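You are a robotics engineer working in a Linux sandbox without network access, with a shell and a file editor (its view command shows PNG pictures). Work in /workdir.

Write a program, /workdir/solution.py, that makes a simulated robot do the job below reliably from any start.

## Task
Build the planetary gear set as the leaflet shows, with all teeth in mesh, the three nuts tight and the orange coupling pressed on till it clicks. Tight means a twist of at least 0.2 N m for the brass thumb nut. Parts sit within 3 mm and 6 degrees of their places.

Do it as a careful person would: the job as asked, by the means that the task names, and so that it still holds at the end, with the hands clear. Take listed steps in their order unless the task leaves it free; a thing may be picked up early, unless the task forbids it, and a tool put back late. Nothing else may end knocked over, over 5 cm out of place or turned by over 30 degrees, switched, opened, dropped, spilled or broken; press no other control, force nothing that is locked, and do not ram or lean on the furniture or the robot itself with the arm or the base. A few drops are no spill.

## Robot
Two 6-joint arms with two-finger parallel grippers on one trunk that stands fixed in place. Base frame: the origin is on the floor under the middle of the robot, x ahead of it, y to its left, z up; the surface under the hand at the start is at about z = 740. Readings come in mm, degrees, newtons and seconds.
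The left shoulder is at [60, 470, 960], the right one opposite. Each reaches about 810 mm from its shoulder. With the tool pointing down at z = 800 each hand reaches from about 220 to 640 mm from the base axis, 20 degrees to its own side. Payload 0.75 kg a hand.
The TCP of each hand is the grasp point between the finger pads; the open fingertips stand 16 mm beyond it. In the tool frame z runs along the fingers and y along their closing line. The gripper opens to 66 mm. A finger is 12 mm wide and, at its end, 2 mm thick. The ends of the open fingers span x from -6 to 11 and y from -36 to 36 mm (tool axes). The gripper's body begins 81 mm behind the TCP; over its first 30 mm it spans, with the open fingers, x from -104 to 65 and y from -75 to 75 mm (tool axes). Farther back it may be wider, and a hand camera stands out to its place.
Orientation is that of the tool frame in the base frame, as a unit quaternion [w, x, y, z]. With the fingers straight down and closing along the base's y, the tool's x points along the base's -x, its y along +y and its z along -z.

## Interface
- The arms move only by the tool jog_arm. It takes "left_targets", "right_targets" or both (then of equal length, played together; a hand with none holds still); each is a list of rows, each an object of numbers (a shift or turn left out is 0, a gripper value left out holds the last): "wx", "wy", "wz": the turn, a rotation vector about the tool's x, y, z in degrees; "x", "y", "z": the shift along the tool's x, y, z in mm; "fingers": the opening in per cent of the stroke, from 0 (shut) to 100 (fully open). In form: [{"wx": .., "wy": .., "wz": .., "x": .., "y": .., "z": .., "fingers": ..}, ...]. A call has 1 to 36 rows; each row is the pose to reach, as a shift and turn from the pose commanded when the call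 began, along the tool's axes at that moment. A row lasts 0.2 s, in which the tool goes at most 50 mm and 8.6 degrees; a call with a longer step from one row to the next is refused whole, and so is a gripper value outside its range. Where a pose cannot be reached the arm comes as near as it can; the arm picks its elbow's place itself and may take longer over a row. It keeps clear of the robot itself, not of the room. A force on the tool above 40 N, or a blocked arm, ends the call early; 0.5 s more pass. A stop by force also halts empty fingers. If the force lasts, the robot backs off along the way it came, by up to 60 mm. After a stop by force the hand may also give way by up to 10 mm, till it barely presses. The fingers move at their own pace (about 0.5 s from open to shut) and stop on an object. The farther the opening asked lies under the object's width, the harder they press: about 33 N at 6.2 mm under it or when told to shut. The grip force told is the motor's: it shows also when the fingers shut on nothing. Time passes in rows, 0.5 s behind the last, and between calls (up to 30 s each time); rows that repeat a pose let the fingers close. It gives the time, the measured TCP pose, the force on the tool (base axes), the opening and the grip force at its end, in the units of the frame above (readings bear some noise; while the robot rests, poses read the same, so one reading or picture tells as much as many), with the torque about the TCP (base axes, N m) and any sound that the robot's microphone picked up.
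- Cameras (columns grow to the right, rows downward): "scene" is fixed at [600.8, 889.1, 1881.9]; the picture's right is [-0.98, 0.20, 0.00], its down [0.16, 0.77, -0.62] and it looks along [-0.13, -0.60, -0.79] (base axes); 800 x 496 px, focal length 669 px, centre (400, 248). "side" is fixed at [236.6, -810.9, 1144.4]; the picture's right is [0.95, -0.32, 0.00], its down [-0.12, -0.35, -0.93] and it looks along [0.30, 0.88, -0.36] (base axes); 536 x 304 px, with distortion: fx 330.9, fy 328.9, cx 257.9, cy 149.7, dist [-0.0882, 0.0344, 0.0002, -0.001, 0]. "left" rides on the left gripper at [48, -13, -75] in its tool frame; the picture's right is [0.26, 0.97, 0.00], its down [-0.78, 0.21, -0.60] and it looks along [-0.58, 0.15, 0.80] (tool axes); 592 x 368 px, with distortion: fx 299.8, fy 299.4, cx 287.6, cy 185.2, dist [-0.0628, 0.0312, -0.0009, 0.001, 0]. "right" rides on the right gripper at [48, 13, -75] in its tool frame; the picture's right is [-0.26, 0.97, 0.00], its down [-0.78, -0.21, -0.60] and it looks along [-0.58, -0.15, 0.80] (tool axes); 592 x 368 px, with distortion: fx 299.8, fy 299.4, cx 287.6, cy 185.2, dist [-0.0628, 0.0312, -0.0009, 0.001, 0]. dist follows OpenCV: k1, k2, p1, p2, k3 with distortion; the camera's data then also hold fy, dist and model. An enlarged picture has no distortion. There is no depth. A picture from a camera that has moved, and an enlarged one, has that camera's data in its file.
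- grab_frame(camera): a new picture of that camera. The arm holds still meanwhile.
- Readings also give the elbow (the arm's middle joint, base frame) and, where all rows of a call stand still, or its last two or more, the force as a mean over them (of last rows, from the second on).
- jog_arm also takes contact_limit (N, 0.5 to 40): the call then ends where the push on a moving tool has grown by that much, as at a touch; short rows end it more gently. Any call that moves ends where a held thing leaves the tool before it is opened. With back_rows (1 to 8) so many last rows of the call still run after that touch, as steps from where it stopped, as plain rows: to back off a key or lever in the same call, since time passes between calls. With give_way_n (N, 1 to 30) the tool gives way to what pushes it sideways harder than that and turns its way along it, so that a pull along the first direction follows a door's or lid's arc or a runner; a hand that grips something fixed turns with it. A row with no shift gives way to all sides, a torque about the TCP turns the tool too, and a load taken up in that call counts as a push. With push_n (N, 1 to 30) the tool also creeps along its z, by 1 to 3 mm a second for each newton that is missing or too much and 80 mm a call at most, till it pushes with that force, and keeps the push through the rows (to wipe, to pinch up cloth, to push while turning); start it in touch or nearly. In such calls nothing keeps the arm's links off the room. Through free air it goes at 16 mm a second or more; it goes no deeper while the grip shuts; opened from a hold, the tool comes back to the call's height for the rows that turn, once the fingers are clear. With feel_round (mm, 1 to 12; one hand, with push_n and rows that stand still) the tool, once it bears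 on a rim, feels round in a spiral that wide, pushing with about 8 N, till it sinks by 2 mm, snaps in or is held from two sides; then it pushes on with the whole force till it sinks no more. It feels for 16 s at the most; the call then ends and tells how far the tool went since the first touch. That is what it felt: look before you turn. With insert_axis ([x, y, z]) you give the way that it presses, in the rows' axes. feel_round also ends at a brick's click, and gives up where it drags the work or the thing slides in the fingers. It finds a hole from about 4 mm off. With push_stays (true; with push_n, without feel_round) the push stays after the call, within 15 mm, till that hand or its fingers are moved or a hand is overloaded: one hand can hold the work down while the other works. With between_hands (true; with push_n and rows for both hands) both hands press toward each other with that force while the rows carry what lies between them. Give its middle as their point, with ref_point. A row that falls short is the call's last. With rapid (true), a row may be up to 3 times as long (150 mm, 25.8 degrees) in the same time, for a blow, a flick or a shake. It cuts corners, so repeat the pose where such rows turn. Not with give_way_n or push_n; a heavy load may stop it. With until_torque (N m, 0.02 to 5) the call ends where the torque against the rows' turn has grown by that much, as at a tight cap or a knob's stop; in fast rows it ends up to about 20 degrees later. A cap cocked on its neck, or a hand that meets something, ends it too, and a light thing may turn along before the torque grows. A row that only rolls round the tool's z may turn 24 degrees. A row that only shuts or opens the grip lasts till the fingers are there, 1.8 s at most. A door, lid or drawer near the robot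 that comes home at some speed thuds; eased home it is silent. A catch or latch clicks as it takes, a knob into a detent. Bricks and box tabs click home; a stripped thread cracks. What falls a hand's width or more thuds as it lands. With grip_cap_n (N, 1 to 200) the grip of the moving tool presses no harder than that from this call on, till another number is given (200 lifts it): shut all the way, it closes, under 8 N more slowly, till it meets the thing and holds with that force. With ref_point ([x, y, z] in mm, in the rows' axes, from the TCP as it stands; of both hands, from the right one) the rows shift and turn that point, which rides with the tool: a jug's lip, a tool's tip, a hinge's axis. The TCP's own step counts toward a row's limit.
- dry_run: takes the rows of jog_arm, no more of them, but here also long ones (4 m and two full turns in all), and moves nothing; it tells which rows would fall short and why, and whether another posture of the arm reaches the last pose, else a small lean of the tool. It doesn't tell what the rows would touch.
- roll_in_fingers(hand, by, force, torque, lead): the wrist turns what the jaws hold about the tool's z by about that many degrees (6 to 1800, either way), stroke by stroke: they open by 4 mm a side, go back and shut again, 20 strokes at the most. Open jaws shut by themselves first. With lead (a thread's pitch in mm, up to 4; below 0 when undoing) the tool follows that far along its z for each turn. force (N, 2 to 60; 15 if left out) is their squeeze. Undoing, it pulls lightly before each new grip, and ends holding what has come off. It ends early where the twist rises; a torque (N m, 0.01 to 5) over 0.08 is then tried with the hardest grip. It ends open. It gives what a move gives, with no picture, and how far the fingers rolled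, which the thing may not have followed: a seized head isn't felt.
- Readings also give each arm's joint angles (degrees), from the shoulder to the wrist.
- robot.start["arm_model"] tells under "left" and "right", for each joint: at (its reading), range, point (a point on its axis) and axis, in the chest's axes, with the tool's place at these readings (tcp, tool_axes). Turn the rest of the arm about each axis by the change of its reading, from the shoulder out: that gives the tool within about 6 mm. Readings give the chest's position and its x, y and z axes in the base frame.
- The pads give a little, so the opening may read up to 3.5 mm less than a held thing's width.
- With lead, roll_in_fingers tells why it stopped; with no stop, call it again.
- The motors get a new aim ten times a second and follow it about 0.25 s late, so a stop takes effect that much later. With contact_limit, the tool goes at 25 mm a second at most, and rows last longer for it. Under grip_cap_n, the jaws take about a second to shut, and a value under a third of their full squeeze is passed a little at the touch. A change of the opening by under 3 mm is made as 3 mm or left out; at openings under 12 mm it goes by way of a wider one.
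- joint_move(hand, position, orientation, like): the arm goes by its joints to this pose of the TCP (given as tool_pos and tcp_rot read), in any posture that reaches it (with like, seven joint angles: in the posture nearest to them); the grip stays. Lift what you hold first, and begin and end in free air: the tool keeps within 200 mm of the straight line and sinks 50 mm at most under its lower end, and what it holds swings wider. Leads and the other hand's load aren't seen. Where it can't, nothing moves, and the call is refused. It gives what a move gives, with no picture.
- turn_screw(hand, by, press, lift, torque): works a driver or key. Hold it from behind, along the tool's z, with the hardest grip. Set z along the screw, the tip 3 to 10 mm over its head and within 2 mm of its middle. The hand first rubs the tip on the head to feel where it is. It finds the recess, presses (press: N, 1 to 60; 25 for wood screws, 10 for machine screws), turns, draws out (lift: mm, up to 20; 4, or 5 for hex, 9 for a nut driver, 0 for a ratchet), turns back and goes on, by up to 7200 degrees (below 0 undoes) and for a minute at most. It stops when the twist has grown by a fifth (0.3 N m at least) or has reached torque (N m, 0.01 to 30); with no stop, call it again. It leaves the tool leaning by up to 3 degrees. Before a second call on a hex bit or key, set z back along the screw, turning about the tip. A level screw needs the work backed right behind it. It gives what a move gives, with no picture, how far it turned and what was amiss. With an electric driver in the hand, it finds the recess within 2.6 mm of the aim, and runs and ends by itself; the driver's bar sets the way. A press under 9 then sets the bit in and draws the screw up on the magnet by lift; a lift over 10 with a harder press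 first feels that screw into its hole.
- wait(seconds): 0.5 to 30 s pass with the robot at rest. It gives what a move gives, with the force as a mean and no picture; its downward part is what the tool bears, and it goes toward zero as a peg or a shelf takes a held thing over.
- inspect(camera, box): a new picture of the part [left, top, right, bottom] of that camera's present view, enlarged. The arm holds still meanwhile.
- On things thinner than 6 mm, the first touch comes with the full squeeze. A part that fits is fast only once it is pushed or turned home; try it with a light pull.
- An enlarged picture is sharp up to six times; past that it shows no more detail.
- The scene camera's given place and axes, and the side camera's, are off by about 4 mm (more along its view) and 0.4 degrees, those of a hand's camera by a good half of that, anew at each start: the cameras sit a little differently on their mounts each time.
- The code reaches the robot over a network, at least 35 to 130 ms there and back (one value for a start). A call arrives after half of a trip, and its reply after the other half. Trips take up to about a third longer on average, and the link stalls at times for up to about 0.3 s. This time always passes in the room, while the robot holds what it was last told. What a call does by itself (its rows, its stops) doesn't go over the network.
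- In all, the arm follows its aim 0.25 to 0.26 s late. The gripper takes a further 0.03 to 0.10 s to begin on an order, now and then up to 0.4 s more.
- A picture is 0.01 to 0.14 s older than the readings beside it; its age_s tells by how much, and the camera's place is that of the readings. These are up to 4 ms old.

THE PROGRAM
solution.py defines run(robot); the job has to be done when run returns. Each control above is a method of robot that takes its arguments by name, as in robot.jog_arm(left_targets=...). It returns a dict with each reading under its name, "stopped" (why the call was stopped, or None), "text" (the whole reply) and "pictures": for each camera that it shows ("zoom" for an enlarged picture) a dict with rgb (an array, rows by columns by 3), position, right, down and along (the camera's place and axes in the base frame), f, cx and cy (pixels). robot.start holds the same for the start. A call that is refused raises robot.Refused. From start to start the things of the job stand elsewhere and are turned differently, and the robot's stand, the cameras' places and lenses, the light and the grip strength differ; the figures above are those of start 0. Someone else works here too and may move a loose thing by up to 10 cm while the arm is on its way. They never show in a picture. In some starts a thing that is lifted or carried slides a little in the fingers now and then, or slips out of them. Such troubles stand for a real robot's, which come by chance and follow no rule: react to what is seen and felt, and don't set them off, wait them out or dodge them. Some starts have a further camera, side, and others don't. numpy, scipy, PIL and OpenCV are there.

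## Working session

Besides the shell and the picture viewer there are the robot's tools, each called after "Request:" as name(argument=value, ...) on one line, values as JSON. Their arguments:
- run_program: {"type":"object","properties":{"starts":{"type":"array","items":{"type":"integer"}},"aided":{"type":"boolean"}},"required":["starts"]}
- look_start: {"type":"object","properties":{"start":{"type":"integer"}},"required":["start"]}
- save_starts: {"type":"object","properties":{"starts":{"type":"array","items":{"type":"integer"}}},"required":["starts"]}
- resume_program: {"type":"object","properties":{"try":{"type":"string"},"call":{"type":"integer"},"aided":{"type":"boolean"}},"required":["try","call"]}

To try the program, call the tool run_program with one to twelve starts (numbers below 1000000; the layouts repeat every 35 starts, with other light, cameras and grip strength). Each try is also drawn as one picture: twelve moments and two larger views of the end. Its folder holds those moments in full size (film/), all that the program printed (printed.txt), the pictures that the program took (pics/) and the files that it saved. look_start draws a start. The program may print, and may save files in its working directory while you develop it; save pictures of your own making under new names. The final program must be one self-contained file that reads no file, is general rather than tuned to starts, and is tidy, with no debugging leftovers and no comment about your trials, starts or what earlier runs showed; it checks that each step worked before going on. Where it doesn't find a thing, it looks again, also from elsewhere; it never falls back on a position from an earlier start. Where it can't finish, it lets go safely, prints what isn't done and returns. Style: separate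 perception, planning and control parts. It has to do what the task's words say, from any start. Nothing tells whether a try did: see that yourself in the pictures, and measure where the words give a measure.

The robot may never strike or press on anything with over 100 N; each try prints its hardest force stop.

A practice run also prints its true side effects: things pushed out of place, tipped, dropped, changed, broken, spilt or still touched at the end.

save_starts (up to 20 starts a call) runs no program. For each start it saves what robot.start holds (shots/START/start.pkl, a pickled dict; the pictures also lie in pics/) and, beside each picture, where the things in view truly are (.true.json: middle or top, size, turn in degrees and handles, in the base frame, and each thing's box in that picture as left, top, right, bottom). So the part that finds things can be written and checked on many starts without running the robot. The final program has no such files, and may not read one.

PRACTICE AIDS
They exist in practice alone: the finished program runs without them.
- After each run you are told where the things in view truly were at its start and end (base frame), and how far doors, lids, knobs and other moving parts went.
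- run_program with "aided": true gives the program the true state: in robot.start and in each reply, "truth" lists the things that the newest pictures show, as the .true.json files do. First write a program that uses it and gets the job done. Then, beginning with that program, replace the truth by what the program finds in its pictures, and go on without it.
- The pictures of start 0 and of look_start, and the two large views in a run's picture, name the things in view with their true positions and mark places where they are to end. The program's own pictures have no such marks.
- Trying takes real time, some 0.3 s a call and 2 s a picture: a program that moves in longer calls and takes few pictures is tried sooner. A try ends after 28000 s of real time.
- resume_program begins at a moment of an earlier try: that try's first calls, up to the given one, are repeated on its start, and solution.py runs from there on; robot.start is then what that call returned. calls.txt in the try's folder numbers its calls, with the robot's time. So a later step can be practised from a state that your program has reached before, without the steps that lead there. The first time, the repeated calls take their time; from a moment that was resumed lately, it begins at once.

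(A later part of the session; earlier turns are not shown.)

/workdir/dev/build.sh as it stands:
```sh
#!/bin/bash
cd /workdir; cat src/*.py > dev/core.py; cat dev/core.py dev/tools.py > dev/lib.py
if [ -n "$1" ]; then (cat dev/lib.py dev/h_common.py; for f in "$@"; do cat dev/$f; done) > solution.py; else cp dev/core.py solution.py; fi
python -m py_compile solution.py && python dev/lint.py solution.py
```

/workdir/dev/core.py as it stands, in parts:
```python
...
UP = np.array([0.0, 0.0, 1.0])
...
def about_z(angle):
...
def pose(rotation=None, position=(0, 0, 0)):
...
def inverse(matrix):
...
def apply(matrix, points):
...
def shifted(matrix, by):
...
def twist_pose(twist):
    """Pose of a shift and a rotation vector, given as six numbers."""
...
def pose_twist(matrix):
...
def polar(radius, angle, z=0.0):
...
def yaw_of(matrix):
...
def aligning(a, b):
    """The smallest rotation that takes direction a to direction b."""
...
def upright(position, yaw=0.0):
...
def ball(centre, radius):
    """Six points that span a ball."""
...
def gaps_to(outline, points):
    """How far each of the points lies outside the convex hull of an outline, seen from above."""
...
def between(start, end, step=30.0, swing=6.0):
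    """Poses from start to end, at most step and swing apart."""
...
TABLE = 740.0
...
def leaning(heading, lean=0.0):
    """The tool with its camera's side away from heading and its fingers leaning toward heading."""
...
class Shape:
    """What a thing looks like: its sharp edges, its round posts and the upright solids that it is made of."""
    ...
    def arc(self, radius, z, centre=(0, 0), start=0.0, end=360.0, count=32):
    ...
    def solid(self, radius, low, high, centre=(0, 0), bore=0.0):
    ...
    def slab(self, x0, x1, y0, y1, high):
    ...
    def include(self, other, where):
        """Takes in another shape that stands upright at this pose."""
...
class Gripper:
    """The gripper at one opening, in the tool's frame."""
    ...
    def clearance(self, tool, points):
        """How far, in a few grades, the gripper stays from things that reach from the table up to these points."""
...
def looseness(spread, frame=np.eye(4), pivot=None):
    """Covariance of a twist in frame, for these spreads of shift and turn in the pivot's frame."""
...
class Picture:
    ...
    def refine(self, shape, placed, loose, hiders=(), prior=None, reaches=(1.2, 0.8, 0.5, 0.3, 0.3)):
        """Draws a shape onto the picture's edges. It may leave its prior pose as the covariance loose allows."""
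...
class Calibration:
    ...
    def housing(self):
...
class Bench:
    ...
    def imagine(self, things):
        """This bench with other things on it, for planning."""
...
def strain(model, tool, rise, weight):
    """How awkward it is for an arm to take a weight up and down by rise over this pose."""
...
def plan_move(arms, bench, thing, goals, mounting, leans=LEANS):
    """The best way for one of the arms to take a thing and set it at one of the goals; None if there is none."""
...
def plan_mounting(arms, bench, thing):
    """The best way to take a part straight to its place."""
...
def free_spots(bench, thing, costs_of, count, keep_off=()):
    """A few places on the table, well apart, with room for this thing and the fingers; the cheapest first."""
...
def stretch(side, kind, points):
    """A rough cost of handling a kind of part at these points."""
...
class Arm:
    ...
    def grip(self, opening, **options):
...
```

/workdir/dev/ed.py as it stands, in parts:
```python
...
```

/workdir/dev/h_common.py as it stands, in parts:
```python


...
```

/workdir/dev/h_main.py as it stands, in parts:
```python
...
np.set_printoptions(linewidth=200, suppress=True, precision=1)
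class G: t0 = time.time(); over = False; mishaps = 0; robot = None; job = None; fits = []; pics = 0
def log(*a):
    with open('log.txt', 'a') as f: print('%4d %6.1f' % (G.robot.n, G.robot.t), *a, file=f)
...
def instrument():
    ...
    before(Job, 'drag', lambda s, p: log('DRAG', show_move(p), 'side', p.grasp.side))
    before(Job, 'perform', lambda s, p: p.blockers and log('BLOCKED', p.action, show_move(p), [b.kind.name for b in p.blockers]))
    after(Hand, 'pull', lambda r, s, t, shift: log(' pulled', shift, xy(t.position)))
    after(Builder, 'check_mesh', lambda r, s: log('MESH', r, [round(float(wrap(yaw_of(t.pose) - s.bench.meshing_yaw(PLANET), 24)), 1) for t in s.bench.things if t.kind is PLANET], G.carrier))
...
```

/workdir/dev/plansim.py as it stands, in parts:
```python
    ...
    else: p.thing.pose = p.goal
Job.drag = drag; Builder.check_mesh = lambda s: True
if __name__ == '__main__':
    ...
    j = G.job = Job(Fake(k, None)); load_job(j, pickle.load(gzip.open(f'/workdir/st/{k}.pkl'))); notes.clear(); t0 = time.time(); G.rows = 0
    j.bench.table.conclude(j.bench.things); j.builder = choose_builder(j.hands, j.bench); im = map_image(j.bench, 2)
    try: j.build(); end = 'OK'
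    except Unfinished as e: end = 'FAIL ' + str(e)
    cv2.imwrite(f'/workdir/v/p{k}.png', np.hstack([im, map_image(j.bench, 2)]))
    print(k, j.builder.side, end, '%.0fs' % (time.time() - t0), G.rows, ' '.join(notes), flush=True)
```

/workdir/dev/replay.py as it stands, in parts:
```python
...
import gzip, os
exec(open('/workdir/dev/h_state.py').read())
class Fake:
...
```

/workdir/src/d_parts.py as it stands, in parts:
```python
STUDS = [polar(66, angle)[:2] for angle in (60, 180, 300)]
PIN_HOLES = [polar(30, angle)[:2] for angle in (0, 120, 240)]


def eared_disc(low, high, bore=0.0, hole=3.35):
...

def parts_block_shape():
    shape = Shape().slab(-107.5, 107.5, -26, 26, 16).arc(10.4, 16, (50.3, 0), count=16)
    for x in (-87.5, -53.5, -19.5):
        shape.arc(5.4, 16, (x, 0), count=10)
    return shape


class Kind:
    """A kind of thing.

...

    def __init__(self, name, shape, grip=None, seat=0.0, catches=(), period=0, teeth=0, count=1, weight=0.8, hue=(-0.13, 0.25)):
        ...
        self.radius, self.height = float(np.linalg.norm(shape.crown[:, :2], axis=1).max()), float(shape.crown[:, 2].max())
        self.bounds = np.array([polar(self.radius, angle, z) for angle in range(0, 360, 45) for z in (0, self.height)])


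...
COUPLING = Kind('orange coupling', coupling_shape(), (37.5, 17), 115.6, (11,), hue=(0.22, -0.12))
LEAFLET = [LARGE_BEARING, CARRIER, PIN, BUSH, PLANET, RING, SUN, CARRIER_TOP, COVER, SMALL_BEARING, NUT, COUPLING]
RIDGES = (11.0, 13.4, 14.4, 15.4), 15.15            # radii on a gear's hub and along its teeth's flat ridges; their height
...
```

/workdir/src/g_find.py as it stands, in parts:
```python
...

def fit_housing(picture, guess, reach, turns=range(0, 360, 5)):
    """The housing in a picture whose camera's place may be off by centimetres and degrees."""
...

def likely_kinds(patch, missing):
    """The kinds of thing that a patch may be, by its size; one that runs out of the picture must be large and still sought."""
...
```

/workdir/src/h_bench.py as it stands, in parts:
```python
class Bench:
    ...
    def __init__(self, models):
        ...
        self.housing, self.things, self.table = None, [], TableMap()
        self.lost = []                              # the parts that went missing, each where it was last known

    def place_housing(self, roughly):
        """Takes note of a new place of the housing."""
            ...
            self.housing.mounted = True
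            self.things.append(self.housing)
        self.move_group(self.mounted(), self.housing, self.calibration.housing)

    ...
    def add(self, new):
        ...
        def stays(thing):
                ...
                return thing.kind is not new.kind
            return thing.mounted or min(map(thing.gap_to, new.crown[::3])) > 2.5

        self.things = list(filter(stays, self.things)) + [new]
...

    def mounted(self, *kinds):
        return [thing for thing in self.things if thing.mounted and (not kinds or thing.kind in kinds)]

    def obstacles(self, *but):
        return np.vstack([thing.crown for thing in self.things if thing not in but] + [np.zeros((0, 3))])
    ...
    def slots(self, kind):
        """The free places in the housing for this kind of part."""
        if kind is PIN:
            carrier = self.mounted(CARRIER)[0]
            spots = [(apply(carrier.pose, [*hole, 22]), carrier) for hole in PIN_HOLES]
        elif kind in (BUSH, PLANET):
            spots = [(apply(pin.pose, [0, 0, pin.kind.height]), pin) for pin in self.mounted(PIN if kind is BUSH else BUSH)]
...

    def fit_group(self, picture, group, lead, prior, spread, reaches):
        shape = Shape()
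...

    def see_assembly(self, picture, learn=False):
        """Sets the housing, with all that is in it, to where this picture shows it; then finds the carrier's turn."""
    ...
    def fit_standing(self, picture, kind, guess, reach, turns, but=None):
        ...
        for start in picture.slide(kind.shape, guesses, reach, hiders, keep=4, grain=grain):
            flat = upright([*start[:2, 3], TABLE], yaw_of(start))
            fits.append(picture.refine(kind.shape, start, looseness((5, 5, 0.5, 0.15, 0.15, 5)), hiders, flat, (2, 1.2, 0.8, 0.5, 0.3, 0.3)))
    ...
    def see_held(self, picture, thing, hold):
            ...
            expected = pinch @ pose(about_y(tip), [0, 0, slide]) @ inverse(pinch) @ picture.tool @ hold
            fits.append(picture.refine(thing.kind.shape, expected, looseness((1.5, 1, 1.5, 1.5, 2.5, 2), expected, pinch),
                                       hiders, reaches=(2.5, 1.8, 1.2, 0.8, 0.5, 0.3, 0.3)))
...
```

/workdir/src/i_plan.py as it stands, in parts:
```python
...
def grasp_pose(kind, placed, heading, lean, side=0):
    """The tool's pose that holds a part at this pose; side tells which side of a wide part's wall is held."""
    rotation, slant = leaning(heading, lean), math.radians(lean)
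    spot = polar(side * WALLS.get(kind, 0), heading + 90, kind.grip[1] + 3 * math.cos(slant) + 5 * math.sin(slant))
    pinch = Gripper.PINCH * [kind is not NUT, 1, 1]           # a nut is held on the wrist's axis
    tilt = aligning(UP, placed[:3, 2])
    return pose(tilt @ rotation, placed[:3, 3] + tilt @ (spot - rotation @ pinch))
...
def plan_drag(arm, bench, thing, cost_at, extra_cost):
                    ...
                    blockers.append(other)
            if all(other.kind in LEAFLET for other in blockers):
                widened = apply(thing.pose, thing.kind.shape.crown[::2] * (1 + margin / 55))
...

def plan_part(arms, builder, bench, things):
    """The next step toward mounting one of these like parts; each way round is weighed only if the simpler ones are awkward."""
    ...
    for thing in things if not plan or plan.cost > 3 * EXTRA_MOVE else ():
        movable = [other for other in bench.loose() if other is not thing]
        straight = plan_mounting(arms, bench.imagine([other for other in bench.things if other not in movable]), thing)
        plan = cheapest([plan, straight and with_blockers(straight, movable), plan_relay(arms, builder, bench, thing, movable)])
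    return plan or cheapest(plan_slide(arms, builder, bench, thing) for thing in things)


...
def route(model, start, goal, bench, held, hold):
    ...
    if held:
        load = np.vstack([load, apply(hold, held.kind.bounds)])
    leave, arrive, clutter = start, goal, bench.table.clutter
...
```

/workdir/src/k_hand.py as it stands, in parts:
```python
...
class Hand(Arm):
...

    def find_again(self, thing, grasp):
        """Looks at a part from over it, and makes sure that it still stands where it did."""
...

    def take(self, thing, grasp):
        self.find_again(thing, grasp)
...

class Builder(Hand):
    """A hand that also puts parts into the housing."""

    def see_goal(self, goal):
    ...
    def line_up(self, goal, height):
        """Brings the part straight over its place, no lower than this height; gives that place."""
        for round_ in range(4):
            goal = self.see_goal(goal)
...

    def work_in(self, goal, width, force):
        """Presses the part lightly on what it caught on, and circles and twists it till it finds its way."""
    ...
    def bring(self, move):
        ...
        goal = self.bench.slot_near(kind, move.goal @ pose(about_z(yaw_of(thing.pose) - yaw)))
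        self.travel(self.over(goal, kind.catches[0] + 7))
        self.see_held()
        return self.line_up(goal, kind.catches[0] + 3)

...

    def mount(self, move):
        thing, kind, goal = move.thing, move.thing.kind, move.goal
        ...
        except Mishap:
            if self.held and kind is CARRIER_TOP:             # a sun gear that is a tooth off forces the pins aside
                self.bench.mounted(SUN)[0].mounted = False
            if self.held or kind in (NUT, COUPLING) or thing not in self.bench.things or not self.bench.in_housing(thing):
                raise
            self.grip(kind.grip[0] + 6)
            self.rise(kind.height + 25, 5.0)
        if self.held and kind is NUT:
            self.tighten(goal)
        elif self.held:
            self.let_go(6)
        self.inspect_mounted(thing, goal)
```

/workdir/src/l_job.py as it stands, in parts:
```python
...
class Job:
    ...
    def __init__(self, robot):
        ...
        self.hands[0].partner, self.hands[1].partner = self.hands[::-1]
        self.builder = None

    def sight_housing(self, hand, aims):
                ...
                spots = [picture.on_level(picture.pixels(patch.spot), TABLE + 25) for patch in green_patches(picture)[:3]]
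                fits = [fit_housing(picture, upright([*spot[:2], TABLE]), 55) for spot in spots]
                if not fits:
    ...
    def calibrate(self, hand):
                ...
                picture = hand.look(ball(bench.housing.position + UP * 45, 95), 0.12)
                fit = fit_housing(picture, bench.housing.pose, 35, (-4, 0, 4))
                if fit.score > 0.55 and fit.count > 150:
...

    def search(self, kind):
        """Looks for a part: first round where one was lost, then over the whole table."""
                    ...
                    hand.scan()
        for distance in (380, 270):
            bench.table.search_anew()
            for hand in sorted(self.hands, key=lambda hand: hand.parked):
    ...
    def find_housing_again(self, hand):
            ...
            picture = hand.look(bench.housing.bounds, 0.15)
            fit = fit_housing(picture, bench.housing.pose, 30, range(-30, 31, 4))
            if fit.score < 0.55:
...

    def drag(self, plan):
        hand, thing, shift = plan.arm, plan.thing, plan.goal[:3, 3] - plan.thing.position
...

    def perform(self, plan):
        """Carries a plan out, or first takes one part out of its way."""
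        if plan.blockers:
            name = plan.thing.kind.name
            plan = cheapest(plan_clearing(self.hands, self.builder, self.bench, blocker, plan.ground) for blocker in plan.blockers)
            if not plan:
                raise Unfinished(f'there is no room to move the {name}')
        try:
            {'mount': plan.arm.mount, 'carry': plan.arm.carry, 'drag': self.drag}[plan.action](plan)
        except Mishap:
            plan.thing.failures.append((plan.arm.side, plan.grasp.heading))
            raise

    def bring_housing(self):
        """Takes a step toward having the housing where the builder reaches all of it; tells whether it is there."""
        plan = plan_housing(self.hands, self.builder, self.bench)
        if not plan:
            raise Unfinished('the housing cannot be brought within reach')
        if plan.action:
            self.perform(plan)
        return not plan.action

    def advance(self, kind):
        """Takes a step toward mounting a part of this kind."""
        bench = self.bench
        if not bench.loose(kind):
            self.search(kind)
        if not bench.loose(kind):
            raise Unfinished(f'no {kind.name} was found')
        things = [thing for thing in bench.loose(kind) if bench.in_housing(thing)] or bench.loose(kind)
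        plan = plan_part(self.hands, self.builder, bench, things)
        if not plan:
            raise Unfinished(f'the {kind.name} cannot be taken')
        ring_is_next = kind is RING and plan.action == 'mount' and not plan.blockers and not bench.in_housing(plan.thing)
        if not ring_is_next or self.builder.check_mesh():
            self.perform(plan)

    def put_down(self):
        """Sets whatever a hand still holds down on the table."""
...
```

```bash
cd /workdir; for r in runs/046_start{60,61,63,64,65,66,68,77}; do r=${r#runs/}; echo "== $r"; W=120 dev/seg $r 'ring gear' 'align' | tail -1 | sed 's/.*asm/ring asm/'; W=70 dev/seg $r 'housing cover' 'MOUNT|align|sink|work|asm' | head -9 | sed 's/ F .*//; s/asm 0.00.*//; s/^[0-9]* //' | tr '\n' '|'; echo; done
```

```text
== 046_start60
ring asm 0.67 n62 [-0. 0.1 -0.]
MOUNT right housing cover (341 -306) cost 0.1 head 45 lean 0 -> (4|align [0.2 0.6 44.8 -0.6 0.5 0.1] |sink 33.0 [-1.6 -1.1 30.1 -0.5 0.5 -0.1]|sink 22.0 [-1.2 -0.6 21.1 -0.2 0.2 0.1]|sink 9.3 [-0.5 -0.3 8. 0. 0.1 -0.1]|sink -3.0 [0.1 -0.4 0.2 -0.1 -0.1 0.1]|asm 0.63 n109 [0.3 0.6 -0.1]|
== 046_start61
ring asm 0.61 n30 [-1.2 -0.4 0.3]
MOUNT right housing cover (351 -560) cost 0.1 head -17 lean 0 -> (|align [-2.1 -1.8 44.8 0.4 0.3 -0.3] |align [0.4 -1.5 42.3 0.1 0.2 -0.4] |align [-0.1 -1.1 41.5 -0.3 0.2 -0.] |align [0.2 -1.1 40. -0.2 -0.1 -0.1] |sink 33.0 [-0.2 0.6 34. -0. -0.2 -0.1]|sink 22.0 [1.7 0.4 28.1 0.1 -0.6 0.]|! work 1.5 4 [0.7 -0. 27.8 0.2 -0.1 0.3]|sink 22.0 [1.7 0.1 27. 0.3 -0.3 -0.]|
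== 046_start63
ring asm 0.55 n62 [0.2 1. -0.3]
MOUNT right housing cover (371 -550) cost 0.0 head -14 lean 0 -> (|align [-1.9 2.4 44.6 -0.1 0.6 0.2] |align [-0.4 -1.3 41.9 -0.1 0.3 0.3] |align [-0.7 -1.1 42.3 -0. 0.3 -0.3] |align [-0.3 0.1 39.4 -0.2 -0.2 0.] |sink 33.0 [-0.9 -0.5 33.2 -0.2 0.4 0.1]|sink 22.0 [0.1 -0.4 22.2 -0.2 0.3 0.1]|sink 10.1 [0.1 -0.1 11.1 0. 0. -0.4]|sink -0.9 [-0.2 -0. 0.9 0.1 -0.2 -0.1]|
== 046_start64
ring asm 0.70 n49 [0.3 0.1 -0.5]
MOUNT left housing cover (300 11) cost 0.3 head -47 lean 0 -> (459|align [2.3 -0.1 45.6 0.2 0. 0.8] |align [1.7 -0.8 43.8 0. -0.1 0.4] |align [0.4 0.4 41.7 0.1 -0.1 0.3] |sink 33.0 [-0.8 -0. 32.6 0.1 -0.1 -0.]|sink 22.0 [-1.1 0.5 20.1 0.4 -0. 0.]|sink 7.9 [-0.4 -0.1 6.9 0.2 0. -0.]|sink -3.0 [-0.1 -0.2 -0.2 0.1 -0.1 -0.]|asm 0.66 n117 [0.4 -0.5 0.1]|
== 046_start65
ring asm 0.70 n75 [0.2 -0.5 0.]
MOUNT left housing cover (300 -78) cost 4.6 head -51 lean 24 -> (3|align [1.5 3.2 47.6 -0.2 -0.5 -0.4] |align [0.4 3.5 43.6 0.3 -0.1 -0.] |align [1.1 1.2 42.6 0. -0.1 0.3] |align [0.6 0.9 40.8 0.1 -0.1 0.2] |sink 33.0 [0.6 -0.6 34.3 0.1 -0. 0.3]|sink 22.0 [0.1 -1. 23.3 0.2 0. 0.2]|sink 11.1 [-0.4 -0.9 12. -0.1 0.1 -0.1]|sink -0.1 [-0.6 -1.4 1.5 -0.2 0.2 -0.]|
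== 046_start66
ring asm 0.77 n36 [-0.6 0.3 0.1]
MOUNT left housing cover (299 -61) cost 3.5 head -51 lean 18 -> (3|align [1.9 -0.3 46. 0.2 0. 0.2] |align [1.5 0.1 45.4 0.2 -0.1 0.1] |align [-0.4 0.2 43.5 -0.1 0.2 0.1] |sink 33.0 [-0.9 0.6 31.6 0. -0. -0.6]|sink 22.0 [-0.7 0.8 20.9 0.4 -0.2 -0.3]|sink 8.5 [-0.8 0.6 8.1 0.1 0.1 -0.2]|sink -3.0 [-0.7 -0.7 -0.3 -0.1 0.1 -0.3]|asm 0.77 n100 [-0.1 -0.1 -0.3]|
== 046_start68
ring asm 0.71 n41 [-0.3 -0.1 -0.3]
MOUNT left housing cover (300 -0) cost 1.1 head -48 lean 6 -> (456|align [1. -0.1 47.3 0.2 0.3 0.1] |align [0.4 -0.7 44.4 -0.2 0.1 0.1] |sink 33.0 [0.4 1. 31.9 -0.2 0.1 0.2]|sink 22.0 [0.5 1.2 21. 0.1 0. 0.1]|sink 8.8 [-0.2 1.1 9.3 0.1 -0.1 0.1]|sink -2.6 [0.4 0.1 0.4 -0.2 -0.2 -0.1]|asm 0.68 n109 [0. -0.2 0.1]|
== 046_start77
ring asm 0.65 n56 [-0.2 -0.6 0.3]
MOUNT left housing cover (300 1) cost 1.0 head -78 lean 6 -> (467 |align [0.2 0.1 43.9 -0.2 -0.3 0.] |sink 33.0 [-0.6 0.2 33. -0.2 -0.2 -0.1]|sink 22.0 [-0.1 0.4 21.5 0.1 -0.1 -0.]|sink 9.6 [-0.4 0.3 14.3 -0.2 0.3 -0.]|! work 1.5 4 [1.2 1.3 7.3 0.2 -0.7 0.1]|sink 9.6 [0.4 1.4 7.1 0.3 -0.3 0.1]|sink -3.0 [0.1 0.1 0. -0.2 0. 0.2]|asm 0.67 n104 [0.1 -0.2 0.]|
```

```bash
cd /workdir; python - <<'EOF'
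import json, glob
for k in (16, 34):
    for f in glob.glob(f'/workdir/shots/{k}/pics/*scene*.true.json'):
        d = json.load(open(f))
        for x in (d if isinstance(d, list) else d['things']):
            if x['foot_top_z'][0] > 740.5: print(k, {a: v for a, v in x.items() if a != 'box'})
EOF
grep -n "def \|^class " dev/tools.py dev/h_common.py | head -30; grep -n "Rec" -A8 dev/h_common.py | head -20
```

```text
16 {'name': 'planet carrier', 'centre': [548.0, 226.0, 767.0], 'size': [65.0, 72.0, 44.0], 'yaw': -94.0, 'tilt': 0, 'foot_top_z': [745.0, 789.0]}
34 {'name': 'planet pin', 'centre': [548.0, 384.0, 760.0], 'size': [10.0, 10.0, 33.0], 'yaw': -54.0, 'tilt': 0, 'foot_top_z': [744.0, 777.0]}
dev/tools.py:4:def draw(picture, shape, placed, image=None, colour=(255, 0, 255), hiders=()):
dev/tools.py:10:def tile(ims, cols, out, scale=1):
dev/h_common.py:4:class Rec:
dev/h_common.py:5:    def __init__(s, robot, n=0): s.r = robot; s.n = n; s.start = robot.start if 'left' in robot.start.get('pictures', {}) and 'right' in robot.start['pictures'] else pickle.load(open('/workdir/shots/0/start.pkl', 'rb')); s.Refused = robot.Refused
dev/h_common.py:6:    def __getattr__(s, k):
dev/h_common.py:9:        def g(**kw):
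4:class Rec:
5-    def __init__(s, robot, n=0): s.r = robot; s.n = n; s.start = robot.start if 'left' in robot.start.get('pictures', {}) and 'right' in robot.start['pictures'] else pickle.load(open('/workdir/shots/0/start.pkl', 'rb')); s.Refused = robot.Refused
6-    def __getattr__(s, k):
7-        if k.startswith('__') or k == 'r': raise AttributeError(k)
8-        f = getattr(s.r, k)
9-        def g(**kw):
10-            s.n += 1
11-            return f(**kw)
12-        return g
```

```bash
cd /workdir; cat > /tmp/e2.py <<'EOF'
import sys; sys.path.insert(0, '/workdir/dev')
from ed import *
# parts
sub('src/d_parts.py', "PIN_HOLES = [polar(30, angle)[:2] for angle in (0, 120, 240)]\n", """PIN_HOLES = [polar(30, angle)[:2] for angle in (0, 120, 240)]
BLOCK_HOLES = {(-87.5, 0, 4): 5.4, (-53.5, 0, 4): 5.4, (-19.5, 0, 4): 5.4, (50.3, 0, 4): 10.4}       # their floors and radii
""")
cut('src/d_parts.py', "def parts_block_shape", "class Kind", '''def parts_block_shape():
    shape = Shape().slab(-107.5, 107.5, -26, 26, 16)
    for floor, radius in BLOCK_HOLES.items():
        shape.arc(radius, 16, floor, count=int(radius) + 6).solid(radius + 11, 0, 16, floor, bore=radius)
    return shape


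''')
sub('src/d_parts.py', "LEAFLET = [", "TOP_HOLE = Kind('hole of the carrier top', Shape().solid(9.5, 0, 3.7), (0, 2))\nLEAFLET = [")
# bench
sub('src/h_bench.py', """        self.lost = []                              # the parts that went missing, each where it was last known
""", """        self.lost = []                              # the parts that went missing, each where it was last known
        self.stuck = []                             # the parts for which no way off their place is known
""")
sub('src/h_bench.py', """            return thing.mounted or min(map(thing.gap_to, new.crown[::3])) > 2.5
""", """            twin = thing.kind is new.kind and np.linalg.norm(thing.position - new.position) < 24
            return thing.mounted or not twin and min(map(thing.gap_to, new.crown[::3])) > 2.5
""")
sub('src/h_bench.py', """    def mounted(self, *kinds):""", """    def movable(self):
        return [thing for thing in self.loose() if thing not in self.stuck]

    def holes(self):
        \"\"\"The floor and the radius of each hole in the parts block.\"\"\"
        return [(apply(thing.pose, floor), radius) for thing in self.things if thing.kind is PARTS_BLOCK
                for floor, radius in BLOCK_HOLES.items()]

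    def floor_under(self, point):
        return max([TABLE] + [floor[2] for floor, radius in self.holes() if np.linalg.norm((point - floor)[:2]) < radius + 2])

    def mounted(self, *kinds):""")
cut('src/h_bench.py', "    def fit_group(", "    def see_assembly", '''    def shape_of(self, group, lead):
        """The shape of several things together, in the frame of one of them."""
        shape = Shape()
        for thing in group:
            relative = inverse(lead.pose) @ thing.pose
            shape.include(thing.kind.shape, upright(relative[:3, 3], yaw_of(relative)))
        return shape

    def assembly_shape(self):
        return self.shape_of(self.assembly(), self.housing) if self.housing else HOUSING.shape

    def fit_group(self, picture, group, lead, prior, spread, reaches):
        hiders = self.hiders(*group, near=lead.position)
        return picture.refine(self.shape_of(group, lead), lead.pose, looseness(spread), hiders, prior, reaches)

''')
sub('src/h_bench.py', "    def obstacles(self, *but):", """    def assembly(self):
        \"\"\"The housing with all that lies in it, mounted or not.\"\"\"
        return [thing for thing in self.things if thing.mounted or self.in_housing(thing)]

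    def obstacles(self, *but):""")
sub('src/h_bench.py', """            self.things.append(self.housing)
        self.move_group(self.mounted(), self.housing""", """            self.things.append(self.housing)
        self.move_group(self.assembly(), self.housing""")
sub('src/h_bench.py', "flat = upright([*start[:2, 3], TABLE], yaw_of(start))", "flat = upright([*start[:2, 3], self.floor_under(start[:3, 3])], yaw_of(start))")
cut('src/h_bench.py', "        fits = []\n        for slide, tip in", "            fits.append(picture.refine(thing.kind.shape, expected", '''        slips = [(0, 0, 0), (0, 0, 6), (0, 0, -6), (-3, 0, 0), (3, 0, 0), (0, 0, 12), (0, 0, -12), *itertools.product((-3, 3), (0,), (8, -8))]
        if thing.kind is RING:
            slips += itertools.product((0,), (6, -6, 12, -12), (0, 8, -8))
        fits = []
        for slide, droop, tip in slips:
            expected = pinch @ twist_pose([0, 0, slide, droop, tip, 0]) @ inverse(pinch) @ picture.tool @ hold
''')
# find
cut('src/g_find.py', "def fit_housing", "def likely_kinds", '''def fit_housing(picture, shape, guess, reach, turns=range(0, 360, 5)):
    """The housing, whose shape takes in what is mounted, in a picture whose camera's place may be off by centimetres and degrees."""
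    def settle(start):
        return picture.refine(shape, start, looseness((20, 20, 20, 5, 5, 10)), reaches=(7, 5, 4, 3, 2, 1.5, 1, 0.5, 0.3))

    starts = picture.slide(shape, [guess @ pose(about_z(angle)) for angle in turns], reach, keep=5, grain=2.5)
    fit = max(map(settle, starts or [guess]), key=merit_of)
    return max((settle(fit.pose @ pose(about_z(angle))) for angle in ((0, 120, 240) if len(turns) > 20 else (0,))), key=merit_of)


''')
# plan
sub('src/i_plan.py', "if all(other.kind in LEAFLET for other in blockers):", "if all(other in bench.movable() for other in blockers):")
sub('src/i_plan.py', "movable = [other for other in bench.loose() if other is not thing]", "movable = [other for other in bench.movable() if other is not thing]")
sub('src/i_plan.py', "def plan_part(", '''def plan_rake(arms, bench, thing):
    """The best way to draw the carrier top nearer with a fingertip in one of its holes."""
    obstacles, plans = obstacles_round(bench, thing, thing.pose), []
    for arm, hole, lean in itertools.product(arms, PIN_HOLES, LEANS):
        handle = Thing(TOP_HOLE, thing.pose @ pose(position=[*hole, 0]))
        for take in grasps(arm.model, handle, lean, obstacles, 0.0):
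            goal = shifted(handle.pose, polar(-45, take.heading))
            cost = take.cost + grasp_cost(arm.model, TOP_HOLE, goal, take, 20, 12, obstacles, 0.0)
            ground = np.vstack([thing.crown, apply(goal, TOP_HOLE.bounds * 2)])
            blockers = [other for other in bench.things if other is not thing and gaps_to(ground, other.crown).min() < 4]
            if all(other in bench.movable() for other in blockers):
                plans.append(Plan(cost + price_of(blockers), 'rake', arm, thing, take._replace(side=hole), goal, blockers, ground))
    return cheapest(plans)


def plan_part(''')
sub('src/i_plan.py', """    return plan or cheapest(plan_slide(arms, builder, bench, thing) for thing in things)
""", '''    plan = plan or cheapest(plan_slide(arms, builder, bench, thing) for thing in things)
    return plan or (plan_rake(arms, bench, things[0]) if things[0].kind is CARRIER_TOP else None)


def first_step(arms, builder, bench, plan, depth=2):
    """The plan itself, or the first step toward getting a part out of its way."""
    if not plan or not plan.blockers:
        return plan
    step = cheapest(plan_clearing(arms, builder, bench, blocker, plan.ground) for blocker in plan.blockers)
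    if step or not depth:
        return step
    slide = cheapest(plan_slide(arms, builder, bench, blocker) for blocker in plan.blockers)
    return first_step(arms, builder, bench, slide, depth - 1)


def next_step(planner, arms, builder, bench, *arguments):
    """The first step of the planner's best plan whose way can be cleared; None if there is none."""
    bench.stuck = []
    while plan := planner(arms, builder, bench, *arguments):
        if step := first_step(arms, builder, bench, plan):
            return step
        bench.stuck += plan.blockers
    return None
''')
sub('src/i_plan.py', "apply(hold, held.kind.bounds)])", "apply(hold, held.kind.bounds - UP * held.kind.sway)])")
sub('src/d_parts.py', "        self.bounds = np.array(", "        self.sway = 0.25 * self.radius               # how far its rim may drop when it slips in the fingers\n        self.bounds = np.array(")
# hand
sub('src/k_hand.py', """

class Builder(Hand):""", '''
    def rake(self, move):
        """Draws the carrier top over the table with the shut fingers pressed into one of its holes."""
        thing, (_, heading, lean, hole) = move.thing, move.grasp
        self.hover(Thing(TOP_HOLE, thing.pose @ pose(position=[*hole, 0])), move.grasp._replace(side=0))
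        self.measure_loose(self.look(thing.bounds, 0.15), thing)
        start, end = (grasp_pose(TOP_HOLE, placed, heading, lean) for placed in (thing.pose @ pose(position=[*hole, 0]), move.goal))
        if not self.follow(between(self.tool, shifted(start, UP * 14), 8), opening=0):
            path = between(self.tool, start, 2) + [start] * 2 + between(start, end, 3)
            self.follow(path, forces=[-UP * np.clip(2.0 * (row - 5), 0, 5) for row in range(len(path))])
        self.rise(40, 5.0)
        self.bench.lose(thing)


class Builder(Hand):''')
cut('src/k_hand.py', "    def find_again(", "    def take(", '''    def measure_loose(self, picture, thing):
        """Makes sure that a part still stands where it did."""
        fit = self.bench.see_loose(picture, thing)
        if fit.score < 0.5:
            self.bench.lose(thing)
            raise Mishap(f'the {thing.kind.name} is not where it was')
        thing.pose = fit.pose

    def find_again(self, thing, grasp):
        self.measure_loose(self.hover(thing, grasp), thing)

''')
cut('src/k_hand.py', "        for round_ in range(4):", "    def work_in", '''        sag = self.extra_sag
        for round_ in range(5):
            goal = self.see_goal(goal)
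            offset = self.offset(goal)
            if not self.held.kind.pitch:
                goal, offset[5] = goal @ pose(about_z(offset[5])), 0.0
            leeway = 4.0 if round_ == 4 else 0.0
            if np.linalg.norm(offset[:2]) < 0.8 + 0.15 * round_ + leeway and np.abs(offset[3:]).max() < 0.7 + leeway:
                return goal
            if not leeway:
                self.stopped(self.follow(between(self.tool, self.over(goal, np.clip(offset[2] - 1, height - 1.5, height + 2)), 1.5, 0.7)))
        self.extra_sag = sag
        raise Mishap(f'the {self.held.kind.name} cannot be lined up')

''')
sub('src/k_hand.py', """        self.travel(self.over(goal, kind.catches[0] + 7))
        self.see_held()
""", """        if kind.radius > 50:
            self.travel(within_reach(self.model, self.over(goal, kind.catches[0] + 7 + kind.sway), kind.weight))
            self.see_held()
            self.stopped(self.glide(self.over(goal, kind.catches[0] + 7), 5))
        else:
            self.travel(self.over(goal, kind.catches[0] + 7))
        self.see_held()
""")
cut('src/k_hand.py', "            if self.held and kind is CARRIER_TOP:", "        if self.held and kind is NUT", '''            if self.held and kind is CARRIER_TOP:             # a sun gear that is a tooth off forces the pins aside
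                self.bench.mounted(SUN)[0].mounted = False
            if self.held and not self.runs_on_studs(goal):
                raise
            if not self.held:
                if kind in (NUT, COUPLING) or thing not in self.bench.things or not self.bench.in_housing(thing):
                    raise
                self.grip(kind.grip[0] + 6)
                self.rise(kind.height + 25, 5.0)
''')
sub('src/k_hand.py', "    def mount(self, move):", '''    def runs_on_studs(self, goal):
        """Whether the studs guide the held part: it then binds less when it is let go than when it is pulled."""
        kind, offset = self.held.kind, self.offset(goal)
        return kind in (RING, COVER) and offset[2] < kind.catches[-1] - 3 and np.linalg.norm(offset[:2]) < 4

    def mount(self, move):''')
# job
sub('src/l_job.py', "fits = [fit_housing(picture, upright(", "fits = [fit_housing(picture, self.bench.assembly_shape(), upright(")
sub('src/l_job.py', "fit_housing(picture, bench.housing.pose, 35, (-4, 0, 4))", "fit_housing(picture, HOUSING.shape, bench.housing.pose, 35, (-4, 0, 4))")
sub('src/l_job.py', "fit_housing(picture, bench.housing.pose, 30, range(-30, 31, 4))", "fit_housing(picture, bench.assembly_shape(), bench.housing.pose, 30, range(-30, 31, 4))")
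sub('src/l_job.py', "        self.builder = None\n", "        self.builder, self.shaken = None, False\n")
sub('src/l_job.py', """        for distance in (380, 270):
            bench.table""", """        if kind is PIN:
            self.search_holes()
        for distance in (380, 270):
            bench.table""")
sub('src/l_job.py', "    def search(self, kind):", '''    def search_holes(self):
        """Looks whether a pin stands in the parts block; it hardly shows there, as it mirrors the block's colour."""
        bench = self.bench
        for (floor, _), swing in itertools.product(bench.holes()[::-1], (0, 30)):
            hand = min(self.hands, key=lambda hand: reach_of(hand.side, floor))
            if PIN in bench.missing() and hand.view(floor, 260, 0, swing):
                fit = bench.fit_standing(hand.look(ball(floor + UP * 16, 35)), PIN, upright(floor), 10, (0,))
                if fit.score > 0.55 and fit.count > 40 and fit.pose[2, 3] > TABLE + 2:
                    bench.add(Thing(PIN, fit.pose))

    def search(self, kind):''')
sub('src/l_job.py', "    def drag(self, plan):", '''    def check_housing(self):
        """Makes sure that the housing still stands where it did."""
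        bench = self.bench
        self.builder.view(bench.housing.position + UP * 50, 240)
        fit = bench.see_assembly(self.builder.look(bench.housing.bounds))
        if fit.score < 0.4 or np.abs(pose_twist(inverse(bench.calibration.housing) @ fit.pose)[[0, 1, 5]]).max() > 1.3:
            self.find_housing_again(self.builder)

    def drag(self, plan):''')
cut('src/l_job.py', "    def perform(", "    def put_down", '''    def perform(self, plan):
        try:
            {'mount': plan.arm.mount, 'carry': plan.arm.carry, 'drag': self.drag, 'rake': plan.arm.rake}[plan.action](plan)
        except Mishap:
            plan.thing.failures.append((plan.arm.side, plan.grasp.heading))
            self.shaken |= plan.action == 'mount' and (plan.thing.kind.radius > 50 or len(plan.thing.failures) > 1)
            raise

    def bring_housing(self):
        """Takes a step toward having the housing where the builder reaches all of it; tells whether it is there."""
        for self.builder in (self.builder, self.builder.partner):
            if plan := next_step(plan_housing, self.hands, self.builder, self.bench):
                if plan.action:
                    self.perform(plan)
                return not plan.action
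        raise Unfinished('the housing cannot be brought within reach')

    def advance(self, kind):
        """Takes a step toward mounting a part of this kind."""
        bench = self.bench
        if self.shaken:
            self.check_housing()
            self.shaken = False
        if not bench.loose(kind):
            self.search(kind)
        if not bench.loose(kind):
            raise Unfinished(f'no {kind.name} was found')
        things = [thing for thing in bench.loose(kind) if bench.in_housing(thing)] or bench.loose(kind)
        plan = next_step(plan_part, self.hands, self.builder, bench, things)
        if not plan:
            raise Unfinished(f'the {kind.name} cannot be taken')
        ring_is_next = kind is RING and plan.action == 'mount' and not bench.in_housing(plan.thing)
        if not ring_is_next or self.builder.check_mesh():
            self.perform(plan)

''')
sub('dev/h_main.py', "    before(Job, 'perform', lambda s, p: p.blockers and log('BLOCKED', p.action, show_move(p), [b.kind.name for b in p.blockers]))\n",
    "    after(g, 'first_step', lambda r, a, b, bench, p, *d: p and p.blockers and log('BLOCKED', p.action, show_move(p), [b.kind.name for b in p.blockers], bool(r)))\n    before(Hand, 'rake', lambda s, m: log('RAKE', show_move(m))); before(Job, 'check_housing', lambda s: log('CHECK housing')); before(Job, 'find_housing_again', lambda s, h: log('REFIND housing'))\n")
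sub('dev/plansim.py', "Job.drag = drag;", """def rake(s, m):
    notes.append('%s:RAKE(c%.1f l%d)' % (s.side[0], m.cost, m.grasp.lean)); m.thing.pose = shifted(m.thing.pose, polar(-40, m.grasp.heading))
Hand.rake = rake; Job.drag = drag;""")
sub('dev/plansim.py', "    j.bench.table.conclude(j.bench.things); j.builder", """    old, j.bench.things = j.bench.things, [t for t in j.bench.things if t.mounted]
    for t in old: t.mounted or j.bench.add(t)
    Job.search = lambda s, kind: s.bench.things.append(Thing(kind, upright([400, 600, TABLE])))
    j.bench.table.conclude(j.bench.things); j.builder""")
EOF
python /tmp/e2.py && dev/build.sh; cd dev; export OMP_NUM_THREADS=1; (python plansim.py 27 9 21 22 23 24 25 34 > /tmp/ps1.txt 2>&1 &) ; python plansim.py 32 31 33 19 28 > /tmp/ps2.txt 2>&1; sleep 150; cat /tmp/ps1.txt /tmp/ps2.txt | sed -E 's/[lr]:carry-(nut|pin|bush|gear|smal|coup|larg|sun)\([^)]*\) ?//g' | cut -c1-330
```

```text
27 left FAIL the ring gear cannot be taken 51s 978 l:DRAG-hous(671>487 c10.5 l18) l:larg(454 c4.0 l0) l:carr(723 c13.6 l50) l:pin(723 c8.3 l42) r:carry-cove(462>420 c3.7 l0) r:DRAG-ring(591>471 c17.8 l0)
9 left OK 29s 1344 l:larg(331 c4.0 l0) !jump2 l:carry-cove(543>338 c3.1 l6) l:DRAG-ring(653>525 c10.5 l12) l:ring(525 c4.3 l6) r:RAKE(c8.7 l46) r:carry-top(689>569 c10.2 l36) l:smal(496 c4.0 l0) 
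21 left OK 84s 1488 l:DRAG-hous(538>504 c7.5 l0) l:larg(416 c4.0 l0) l:gear(260 c3.4 l0) r:carry-cove(424>326 c3.3 l0) r:carry-ring(541>470 c16.8 l18) l:ring(544 c9.5 l18) r:carry-top(587>439 c5.6 l0) !jump2 r:carry-cove(326>470 c6.3 l0) l:cove(544 c3.3 l12) r:smal(638 c5.1 l30) 
22 left OK 79s 1637 l:DRAG-hous(595>485 c5.5 l0) l:larg(381 c4.0 l0) l:pin(638 c2.8 l18) r:DRAG-ring(560>494 c17.8 l0) r:carry-cove(414>391 c3.9 l0) r:carry-ring(494>484 c13.8 l0) l:ring(573 c10.0 l30) r:carry-top(486>527 c3.4 l0) r:carry-cove(391>484 c5.9 l0) l:cove(573 c2.9 l18) l:smal(574 c4.0 l0) 
23 left OK 81s 1681 l:DRAG-hous(609>453 c7.7 l0) l:larg(440 c4.0 l0) l:pin(739 c11.2 l50) r:DRAG-ring(562>473 c17.4 l0) r:carry-cove(413>300 c4.9 l0) r:carry-ring(473>484 c14.5 l0) l:ring(573 c11.1 l30) r:carry-top(448>502 c3.4 l0) r:carry-cove(300>475 c6.9 l0) l:cove(582 c3.9 l18) l:smal(574 c4.0 l0) 
24 left OK 63s 1542 l:DRAG-hous(594>496 c5.0 l0) l:larg(320 c4.0 l0) l:bush(645 c2.6 l18) !jump2 r:DRAG-ring(562>477 c17.7 l0) r:carry-ring(477>546 c9.4 l12) r:carry-top(544>546 c3.7 l0) r:carry-cove(429>519 c4.2 l0) l:smal(550 c4.0 l0) 
32 right FAIL the thumb nut cannot be taken 38s 1773 r:carry-cove(463>433 c0.6 l0) r:DRAG-ring(610>481 c3.3 l0) r:carry-ring(481>304 c1.4 l0) r:DRAG-hous(691>512 c12.3 l30) r:larg(508 c4.0 l0) l:carry-carr(653>644 c7.1 l30) r:bush(687 c5.0 l30) r:top(712 c8.3 l42) !jump2 r:smal(361 c4.0 l0) 
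31 left OK 68s 1552 l:DRAG-hous(629>470 c7.4 l0) l:larg(341 c4.0 l0) !jump2 r:carry-ring(504>492 c12.0 l6) l:ring(564 c7.4 l24) r:carry-top(259>465 c3.9 l0) r:carry-cove(406>475 c6.4 l0) l:cove(582 c3.4 l18) l:smal(364 c4.0 l0) 
33 left OK 47s 1624 l:DRAG-hous(536>486 c4.3 l0) l:larg(416 c4.3 l0) !jump2 r:carry-cove(509>319 c3.6 l0) l:DRAG-ring(692>530 c13.6 l30) l:ring(530 c4.9 l18) r:carry-top(721>574 c11.5 l42) r:carry-cove(319>528 c4.9 l0) l:smal(555 c4.0 l0) 
19 left OK 71s 1797 l:carry-carr(430>391 c0.6 l0) l:DRAG-hous(595>485 c5.3 l0) l:larg(364 c4.0 l0) l:pin(645 c2.7 l18) r:DRAG-ring(593>544 c21.7 l0) r:carry-cove(398>301 c3.7 l0) r:DRAG-ring(544>478 c17.3 l0) r:carry-ring(478>484 c14.8 l0) l:ring(573 c10.6 l30) r:carry-top(539>520 c3.4 l0) r:carry-cove(301>484 c6.1 l0) l:cove(57
28 right OK 48s 1873 r:carry-cove(403>444 c0.9 l0) r:carry-ring(541>291 c6.7 l6) r:DRAG-hous(648>493 c9.2 l12) r:larg(515 c4.0 l0) l:carry-carr(622>515 c6.1 l18) r:bush(721 c9.6 l46) r:smal(365 c4.3 l0) 
```

```bash
cd /workdir; cat /tmp/ps1.txt | tail -2 | sed -E 's/[lr]:carry-(nut|pin|bush|gear|smal|coup|larg|sun)\([^)]*\) ?//g' | cut -c1-300; python - <<'EOF'
import cv2, numpy as np
a = cv2.imread('v/p27.png'); b = cv2.imread('v/p32.png')
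cv2.imwrite('v/t.png', np.vstack([a, b]))
EOF
```

```text
24 left OK 63s 1542 l:DRAG-hous(594>496 c5.0 l0) l:larg(320 c4.0 l0) l:bush(645 c2.6 l18) !jump2 r:DRAG-ring(562>477 c17.7 l0) r:carry-ring(477>546 c9.4 l12) r:carry-top(544>546 c3.7 l0) r:carry-cove(429>519 c4.2 l0) l:smal(550 c4.0 l0) 
25 right OK 40s 1704 r:DRAG-hous(586>497 c4.8 l0) r:larg(532 c4.0 l0) l:carry-carr(504>488 c3.3 l0) l:pin(632 c4.7 l30) l:gear(629 c4.4 l30) l:sun(711 c7.9 l42) r:smal(423 c4.0 l0) 
```

View /workdir/v/t.png

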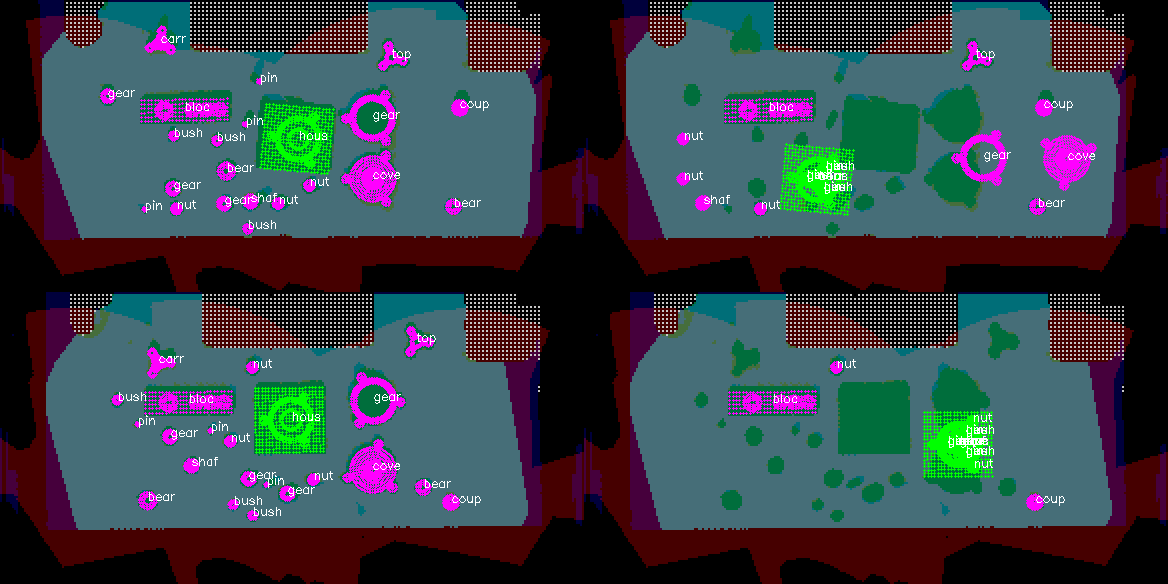

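```bash
cd /workdir/dev; sed -i "s|    cv2.imwrite(f'/workdir/v/p{k}.png'|    pickle.dump(dump_job(j, 0), gzip.open(f'/tmp/end{k}.pkl', 'wb', 1)); cv2.imwrite(f'/workdir/v/p{k}.png'|" plansim.py; export OMP_NUM_THREADS=1; (python plansim.py 27 >/dev/null &); python plansim.py 32 > /dev/null; sleep 15; cat > t8.py <<'EOF'
from replay import *
np.set_printoptions(precision=1, suppress=True, linewidth=200)
j = Job(Fake(32, None)); load_job(j, pickle.load(gzip.open('/tmp/end32.pkl'))); b = j.bench
t = b.loose(NUT)[0]; h = j.hands[0]; print(t.position, reach_of('left', t.position)); obs = obstacles_round(b, t, t.pose)
for lean in (30, 36, 42, 46, 50):
    print(lean, [(hd, round(float(strain(h.model, grasp_pose(t.kind, t.pose, hd, lean), 20, .8)), 1), Gripper(37).clearance(grasp_pose(t.kind, t.pose, hd, lean), obs)) for hd in range(-61, 10, 10)])
j = Job(Fake(27, None)); load_job(j, pickle.load(gzip.open('/tmp/end27.pkl'))); b = j.bench
t = b.loose(RING)[0]; print(t.position, b.housing.position)
for spot in free_spots(b, t, lambda s: stretch('left', RING, s) + stretch('right', RING, s), 5):
    first = plan_move([j.hands[1]], b, t, [upright(spot)], False); moved = first and Thing(RING, first.goal)
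    second = first and plan_mounting([j.builder], b.imagine([x for x in b.things if x is not t] + [moved]), moved)
    print(spot, reach_of('left', spot).round(), first and first.cost, second and second.cost)
EOF
python t8.py
```

```text
[688.7 106.7 740. ] 726.0679576021539
30 [(-61, inf, 7.0), (-51, inf, 7.0), (-41, inf, 7.0), (-31, inf, 7.0), (-21, inf, 7.0), (-11, inf, 7.0), (-1, inf, 7.0), (9, inf, 7.0)]
36 [(-61, inf, 4.0), (-51, inf, 4.0), (-41, inf, 4.0), (-31, inf, 4.0), (-21, inf, 4.0), (-11, inf, 4.0), (-1, inf, 7.0), (9, inf, 7.0)]
42 [(-61, inf, 0.0), (-51, inf, 0.7), (-41, inf, 0.0), (-31, inf, 0.0), (-21, inf, 0.0), (-11, inf, 0.7), (-1, inf, 7.0), (9, inf, 7.0)]
46 [(-61, inf, 0.0), (-51, inf, 0.0), (-41, 0.9, 0.0), (-31, 1.0, 0.0), (-21, 1.0, 0.0), (-11, inf, 0.0), (-1, inf, 7.0), (9, inf, 7.0)]
50 [(-61, inf, 0.0), (-51, inf, 0.0), (-41, 1.6, 0.0), (-31, 1.7, 0.0), (-21, 1.7, 0.0), (-11, inf, 0.0), (-1, inf, 2.0), (9, inf, 2.0)]Traceback (most recent call last):
  File "/workdir/dev/t8.py", line 7, in <module>
    j = Job(Fake(27, None)); load_job(j, pickle.load(gzip.open('/tmp/end27.pkl'))); b = j.bench
                                                     ~~~~~~~~~^^^^^^^^^^^^^^^^^^
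    binary_file = GzipFile(filename, gz_mode, compresslevel)
    fileobj = self.myfileobj = builtins.open(filename, mode or 'rb')
                               ~~~~~~~~~~~~~^^^^^^^^^^^^^^^^^^^^^^^^
FileNotFoundError: [Errno 2] No such file or directory: '/tmp/end27.pkl'
```

```bash
cd /workdir/dev; python - <<'EOF'
from ed import *
cut('src/i_plan.py', "    rotation, slant = leaning(heading, lean)", "    tilt = aligning(UP, placed", '''    rotation, slant, pinch, tips = leaning(heading, lean), math.radians(lean), Gripper.PINCH, kind.grip[1]
    if kind is NUT:                                 # it is turned on the wrist's axis, and carried by its upper half
        pinch, tips = (pinch, tips + lean / 9) if lean else (pinch * [0, 1, 1], tips)
    spot = polar(side * WALLS.get(kind, 0), heading + 90, tips + 3 * math.cos(slant) + 5 * math.sin(slant))
''')
EOF
./build.sh; python t8.py | tail -11
```

```text
30 [(-61, inf, 7.0), (-51, inf, 7.0), (-41, inf, 7.0), (-31, inf, 7.0), (-21, inf, 7.0), (-11, inf, 7.0), (-1, inf, 7.0), (9, inf, 7.0)]
36 [(-61, inf, 7.0), (-51, inf, 7.0), (-41, inf, 7.0), (-31, inf, 7.0), (-21, inf, 7.0), (-11, inf, 7.0), (-1, inf, 7.0), (9, inf, 7.0)]
42 [(-61, inf, 2.0), (-51, inf, 2.0), (-41, inf, 2.0), (-31, inf, 2.0), (-21, inf, 2.0), (-11, inf, 2.0), (-1, inf, 7.0), (9, inf, 7.0)]
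46 [(-61, inf, 0.0), (-51, inf, 0.0), (-41, 0.8, 0.0), (-31, 0.9, 0.0), (-21, 0.9, 0.7), (-11, inf, 0.7), (-1, inf, 7.0), (9, inf, 7.0)]
50 [(-61, inf, 0.0), (-51, inf, 0.0), (-41, 1.5, 0.0), (-31, 1.6, 0.0), (-21, 1.6, 0.0), (-11, inf, 0.7), (-1, inf, 7.0), (9, inf, 7.0)]
[ 482.5 -260.7  740.3] [427.9 151.2 740. ]
[350. -30. 740.] 578.0 2.4443802909297507 None
[350. -60. 740.] 604.0 0.7898992878909237 None
[380. -30. 740.] 594.0 4.290624908320283 None
[380. -60. 740.] 619.0 1.8247119629441313 None
[350. -90. 740.] 631.0 0.20362094544202658 None
```

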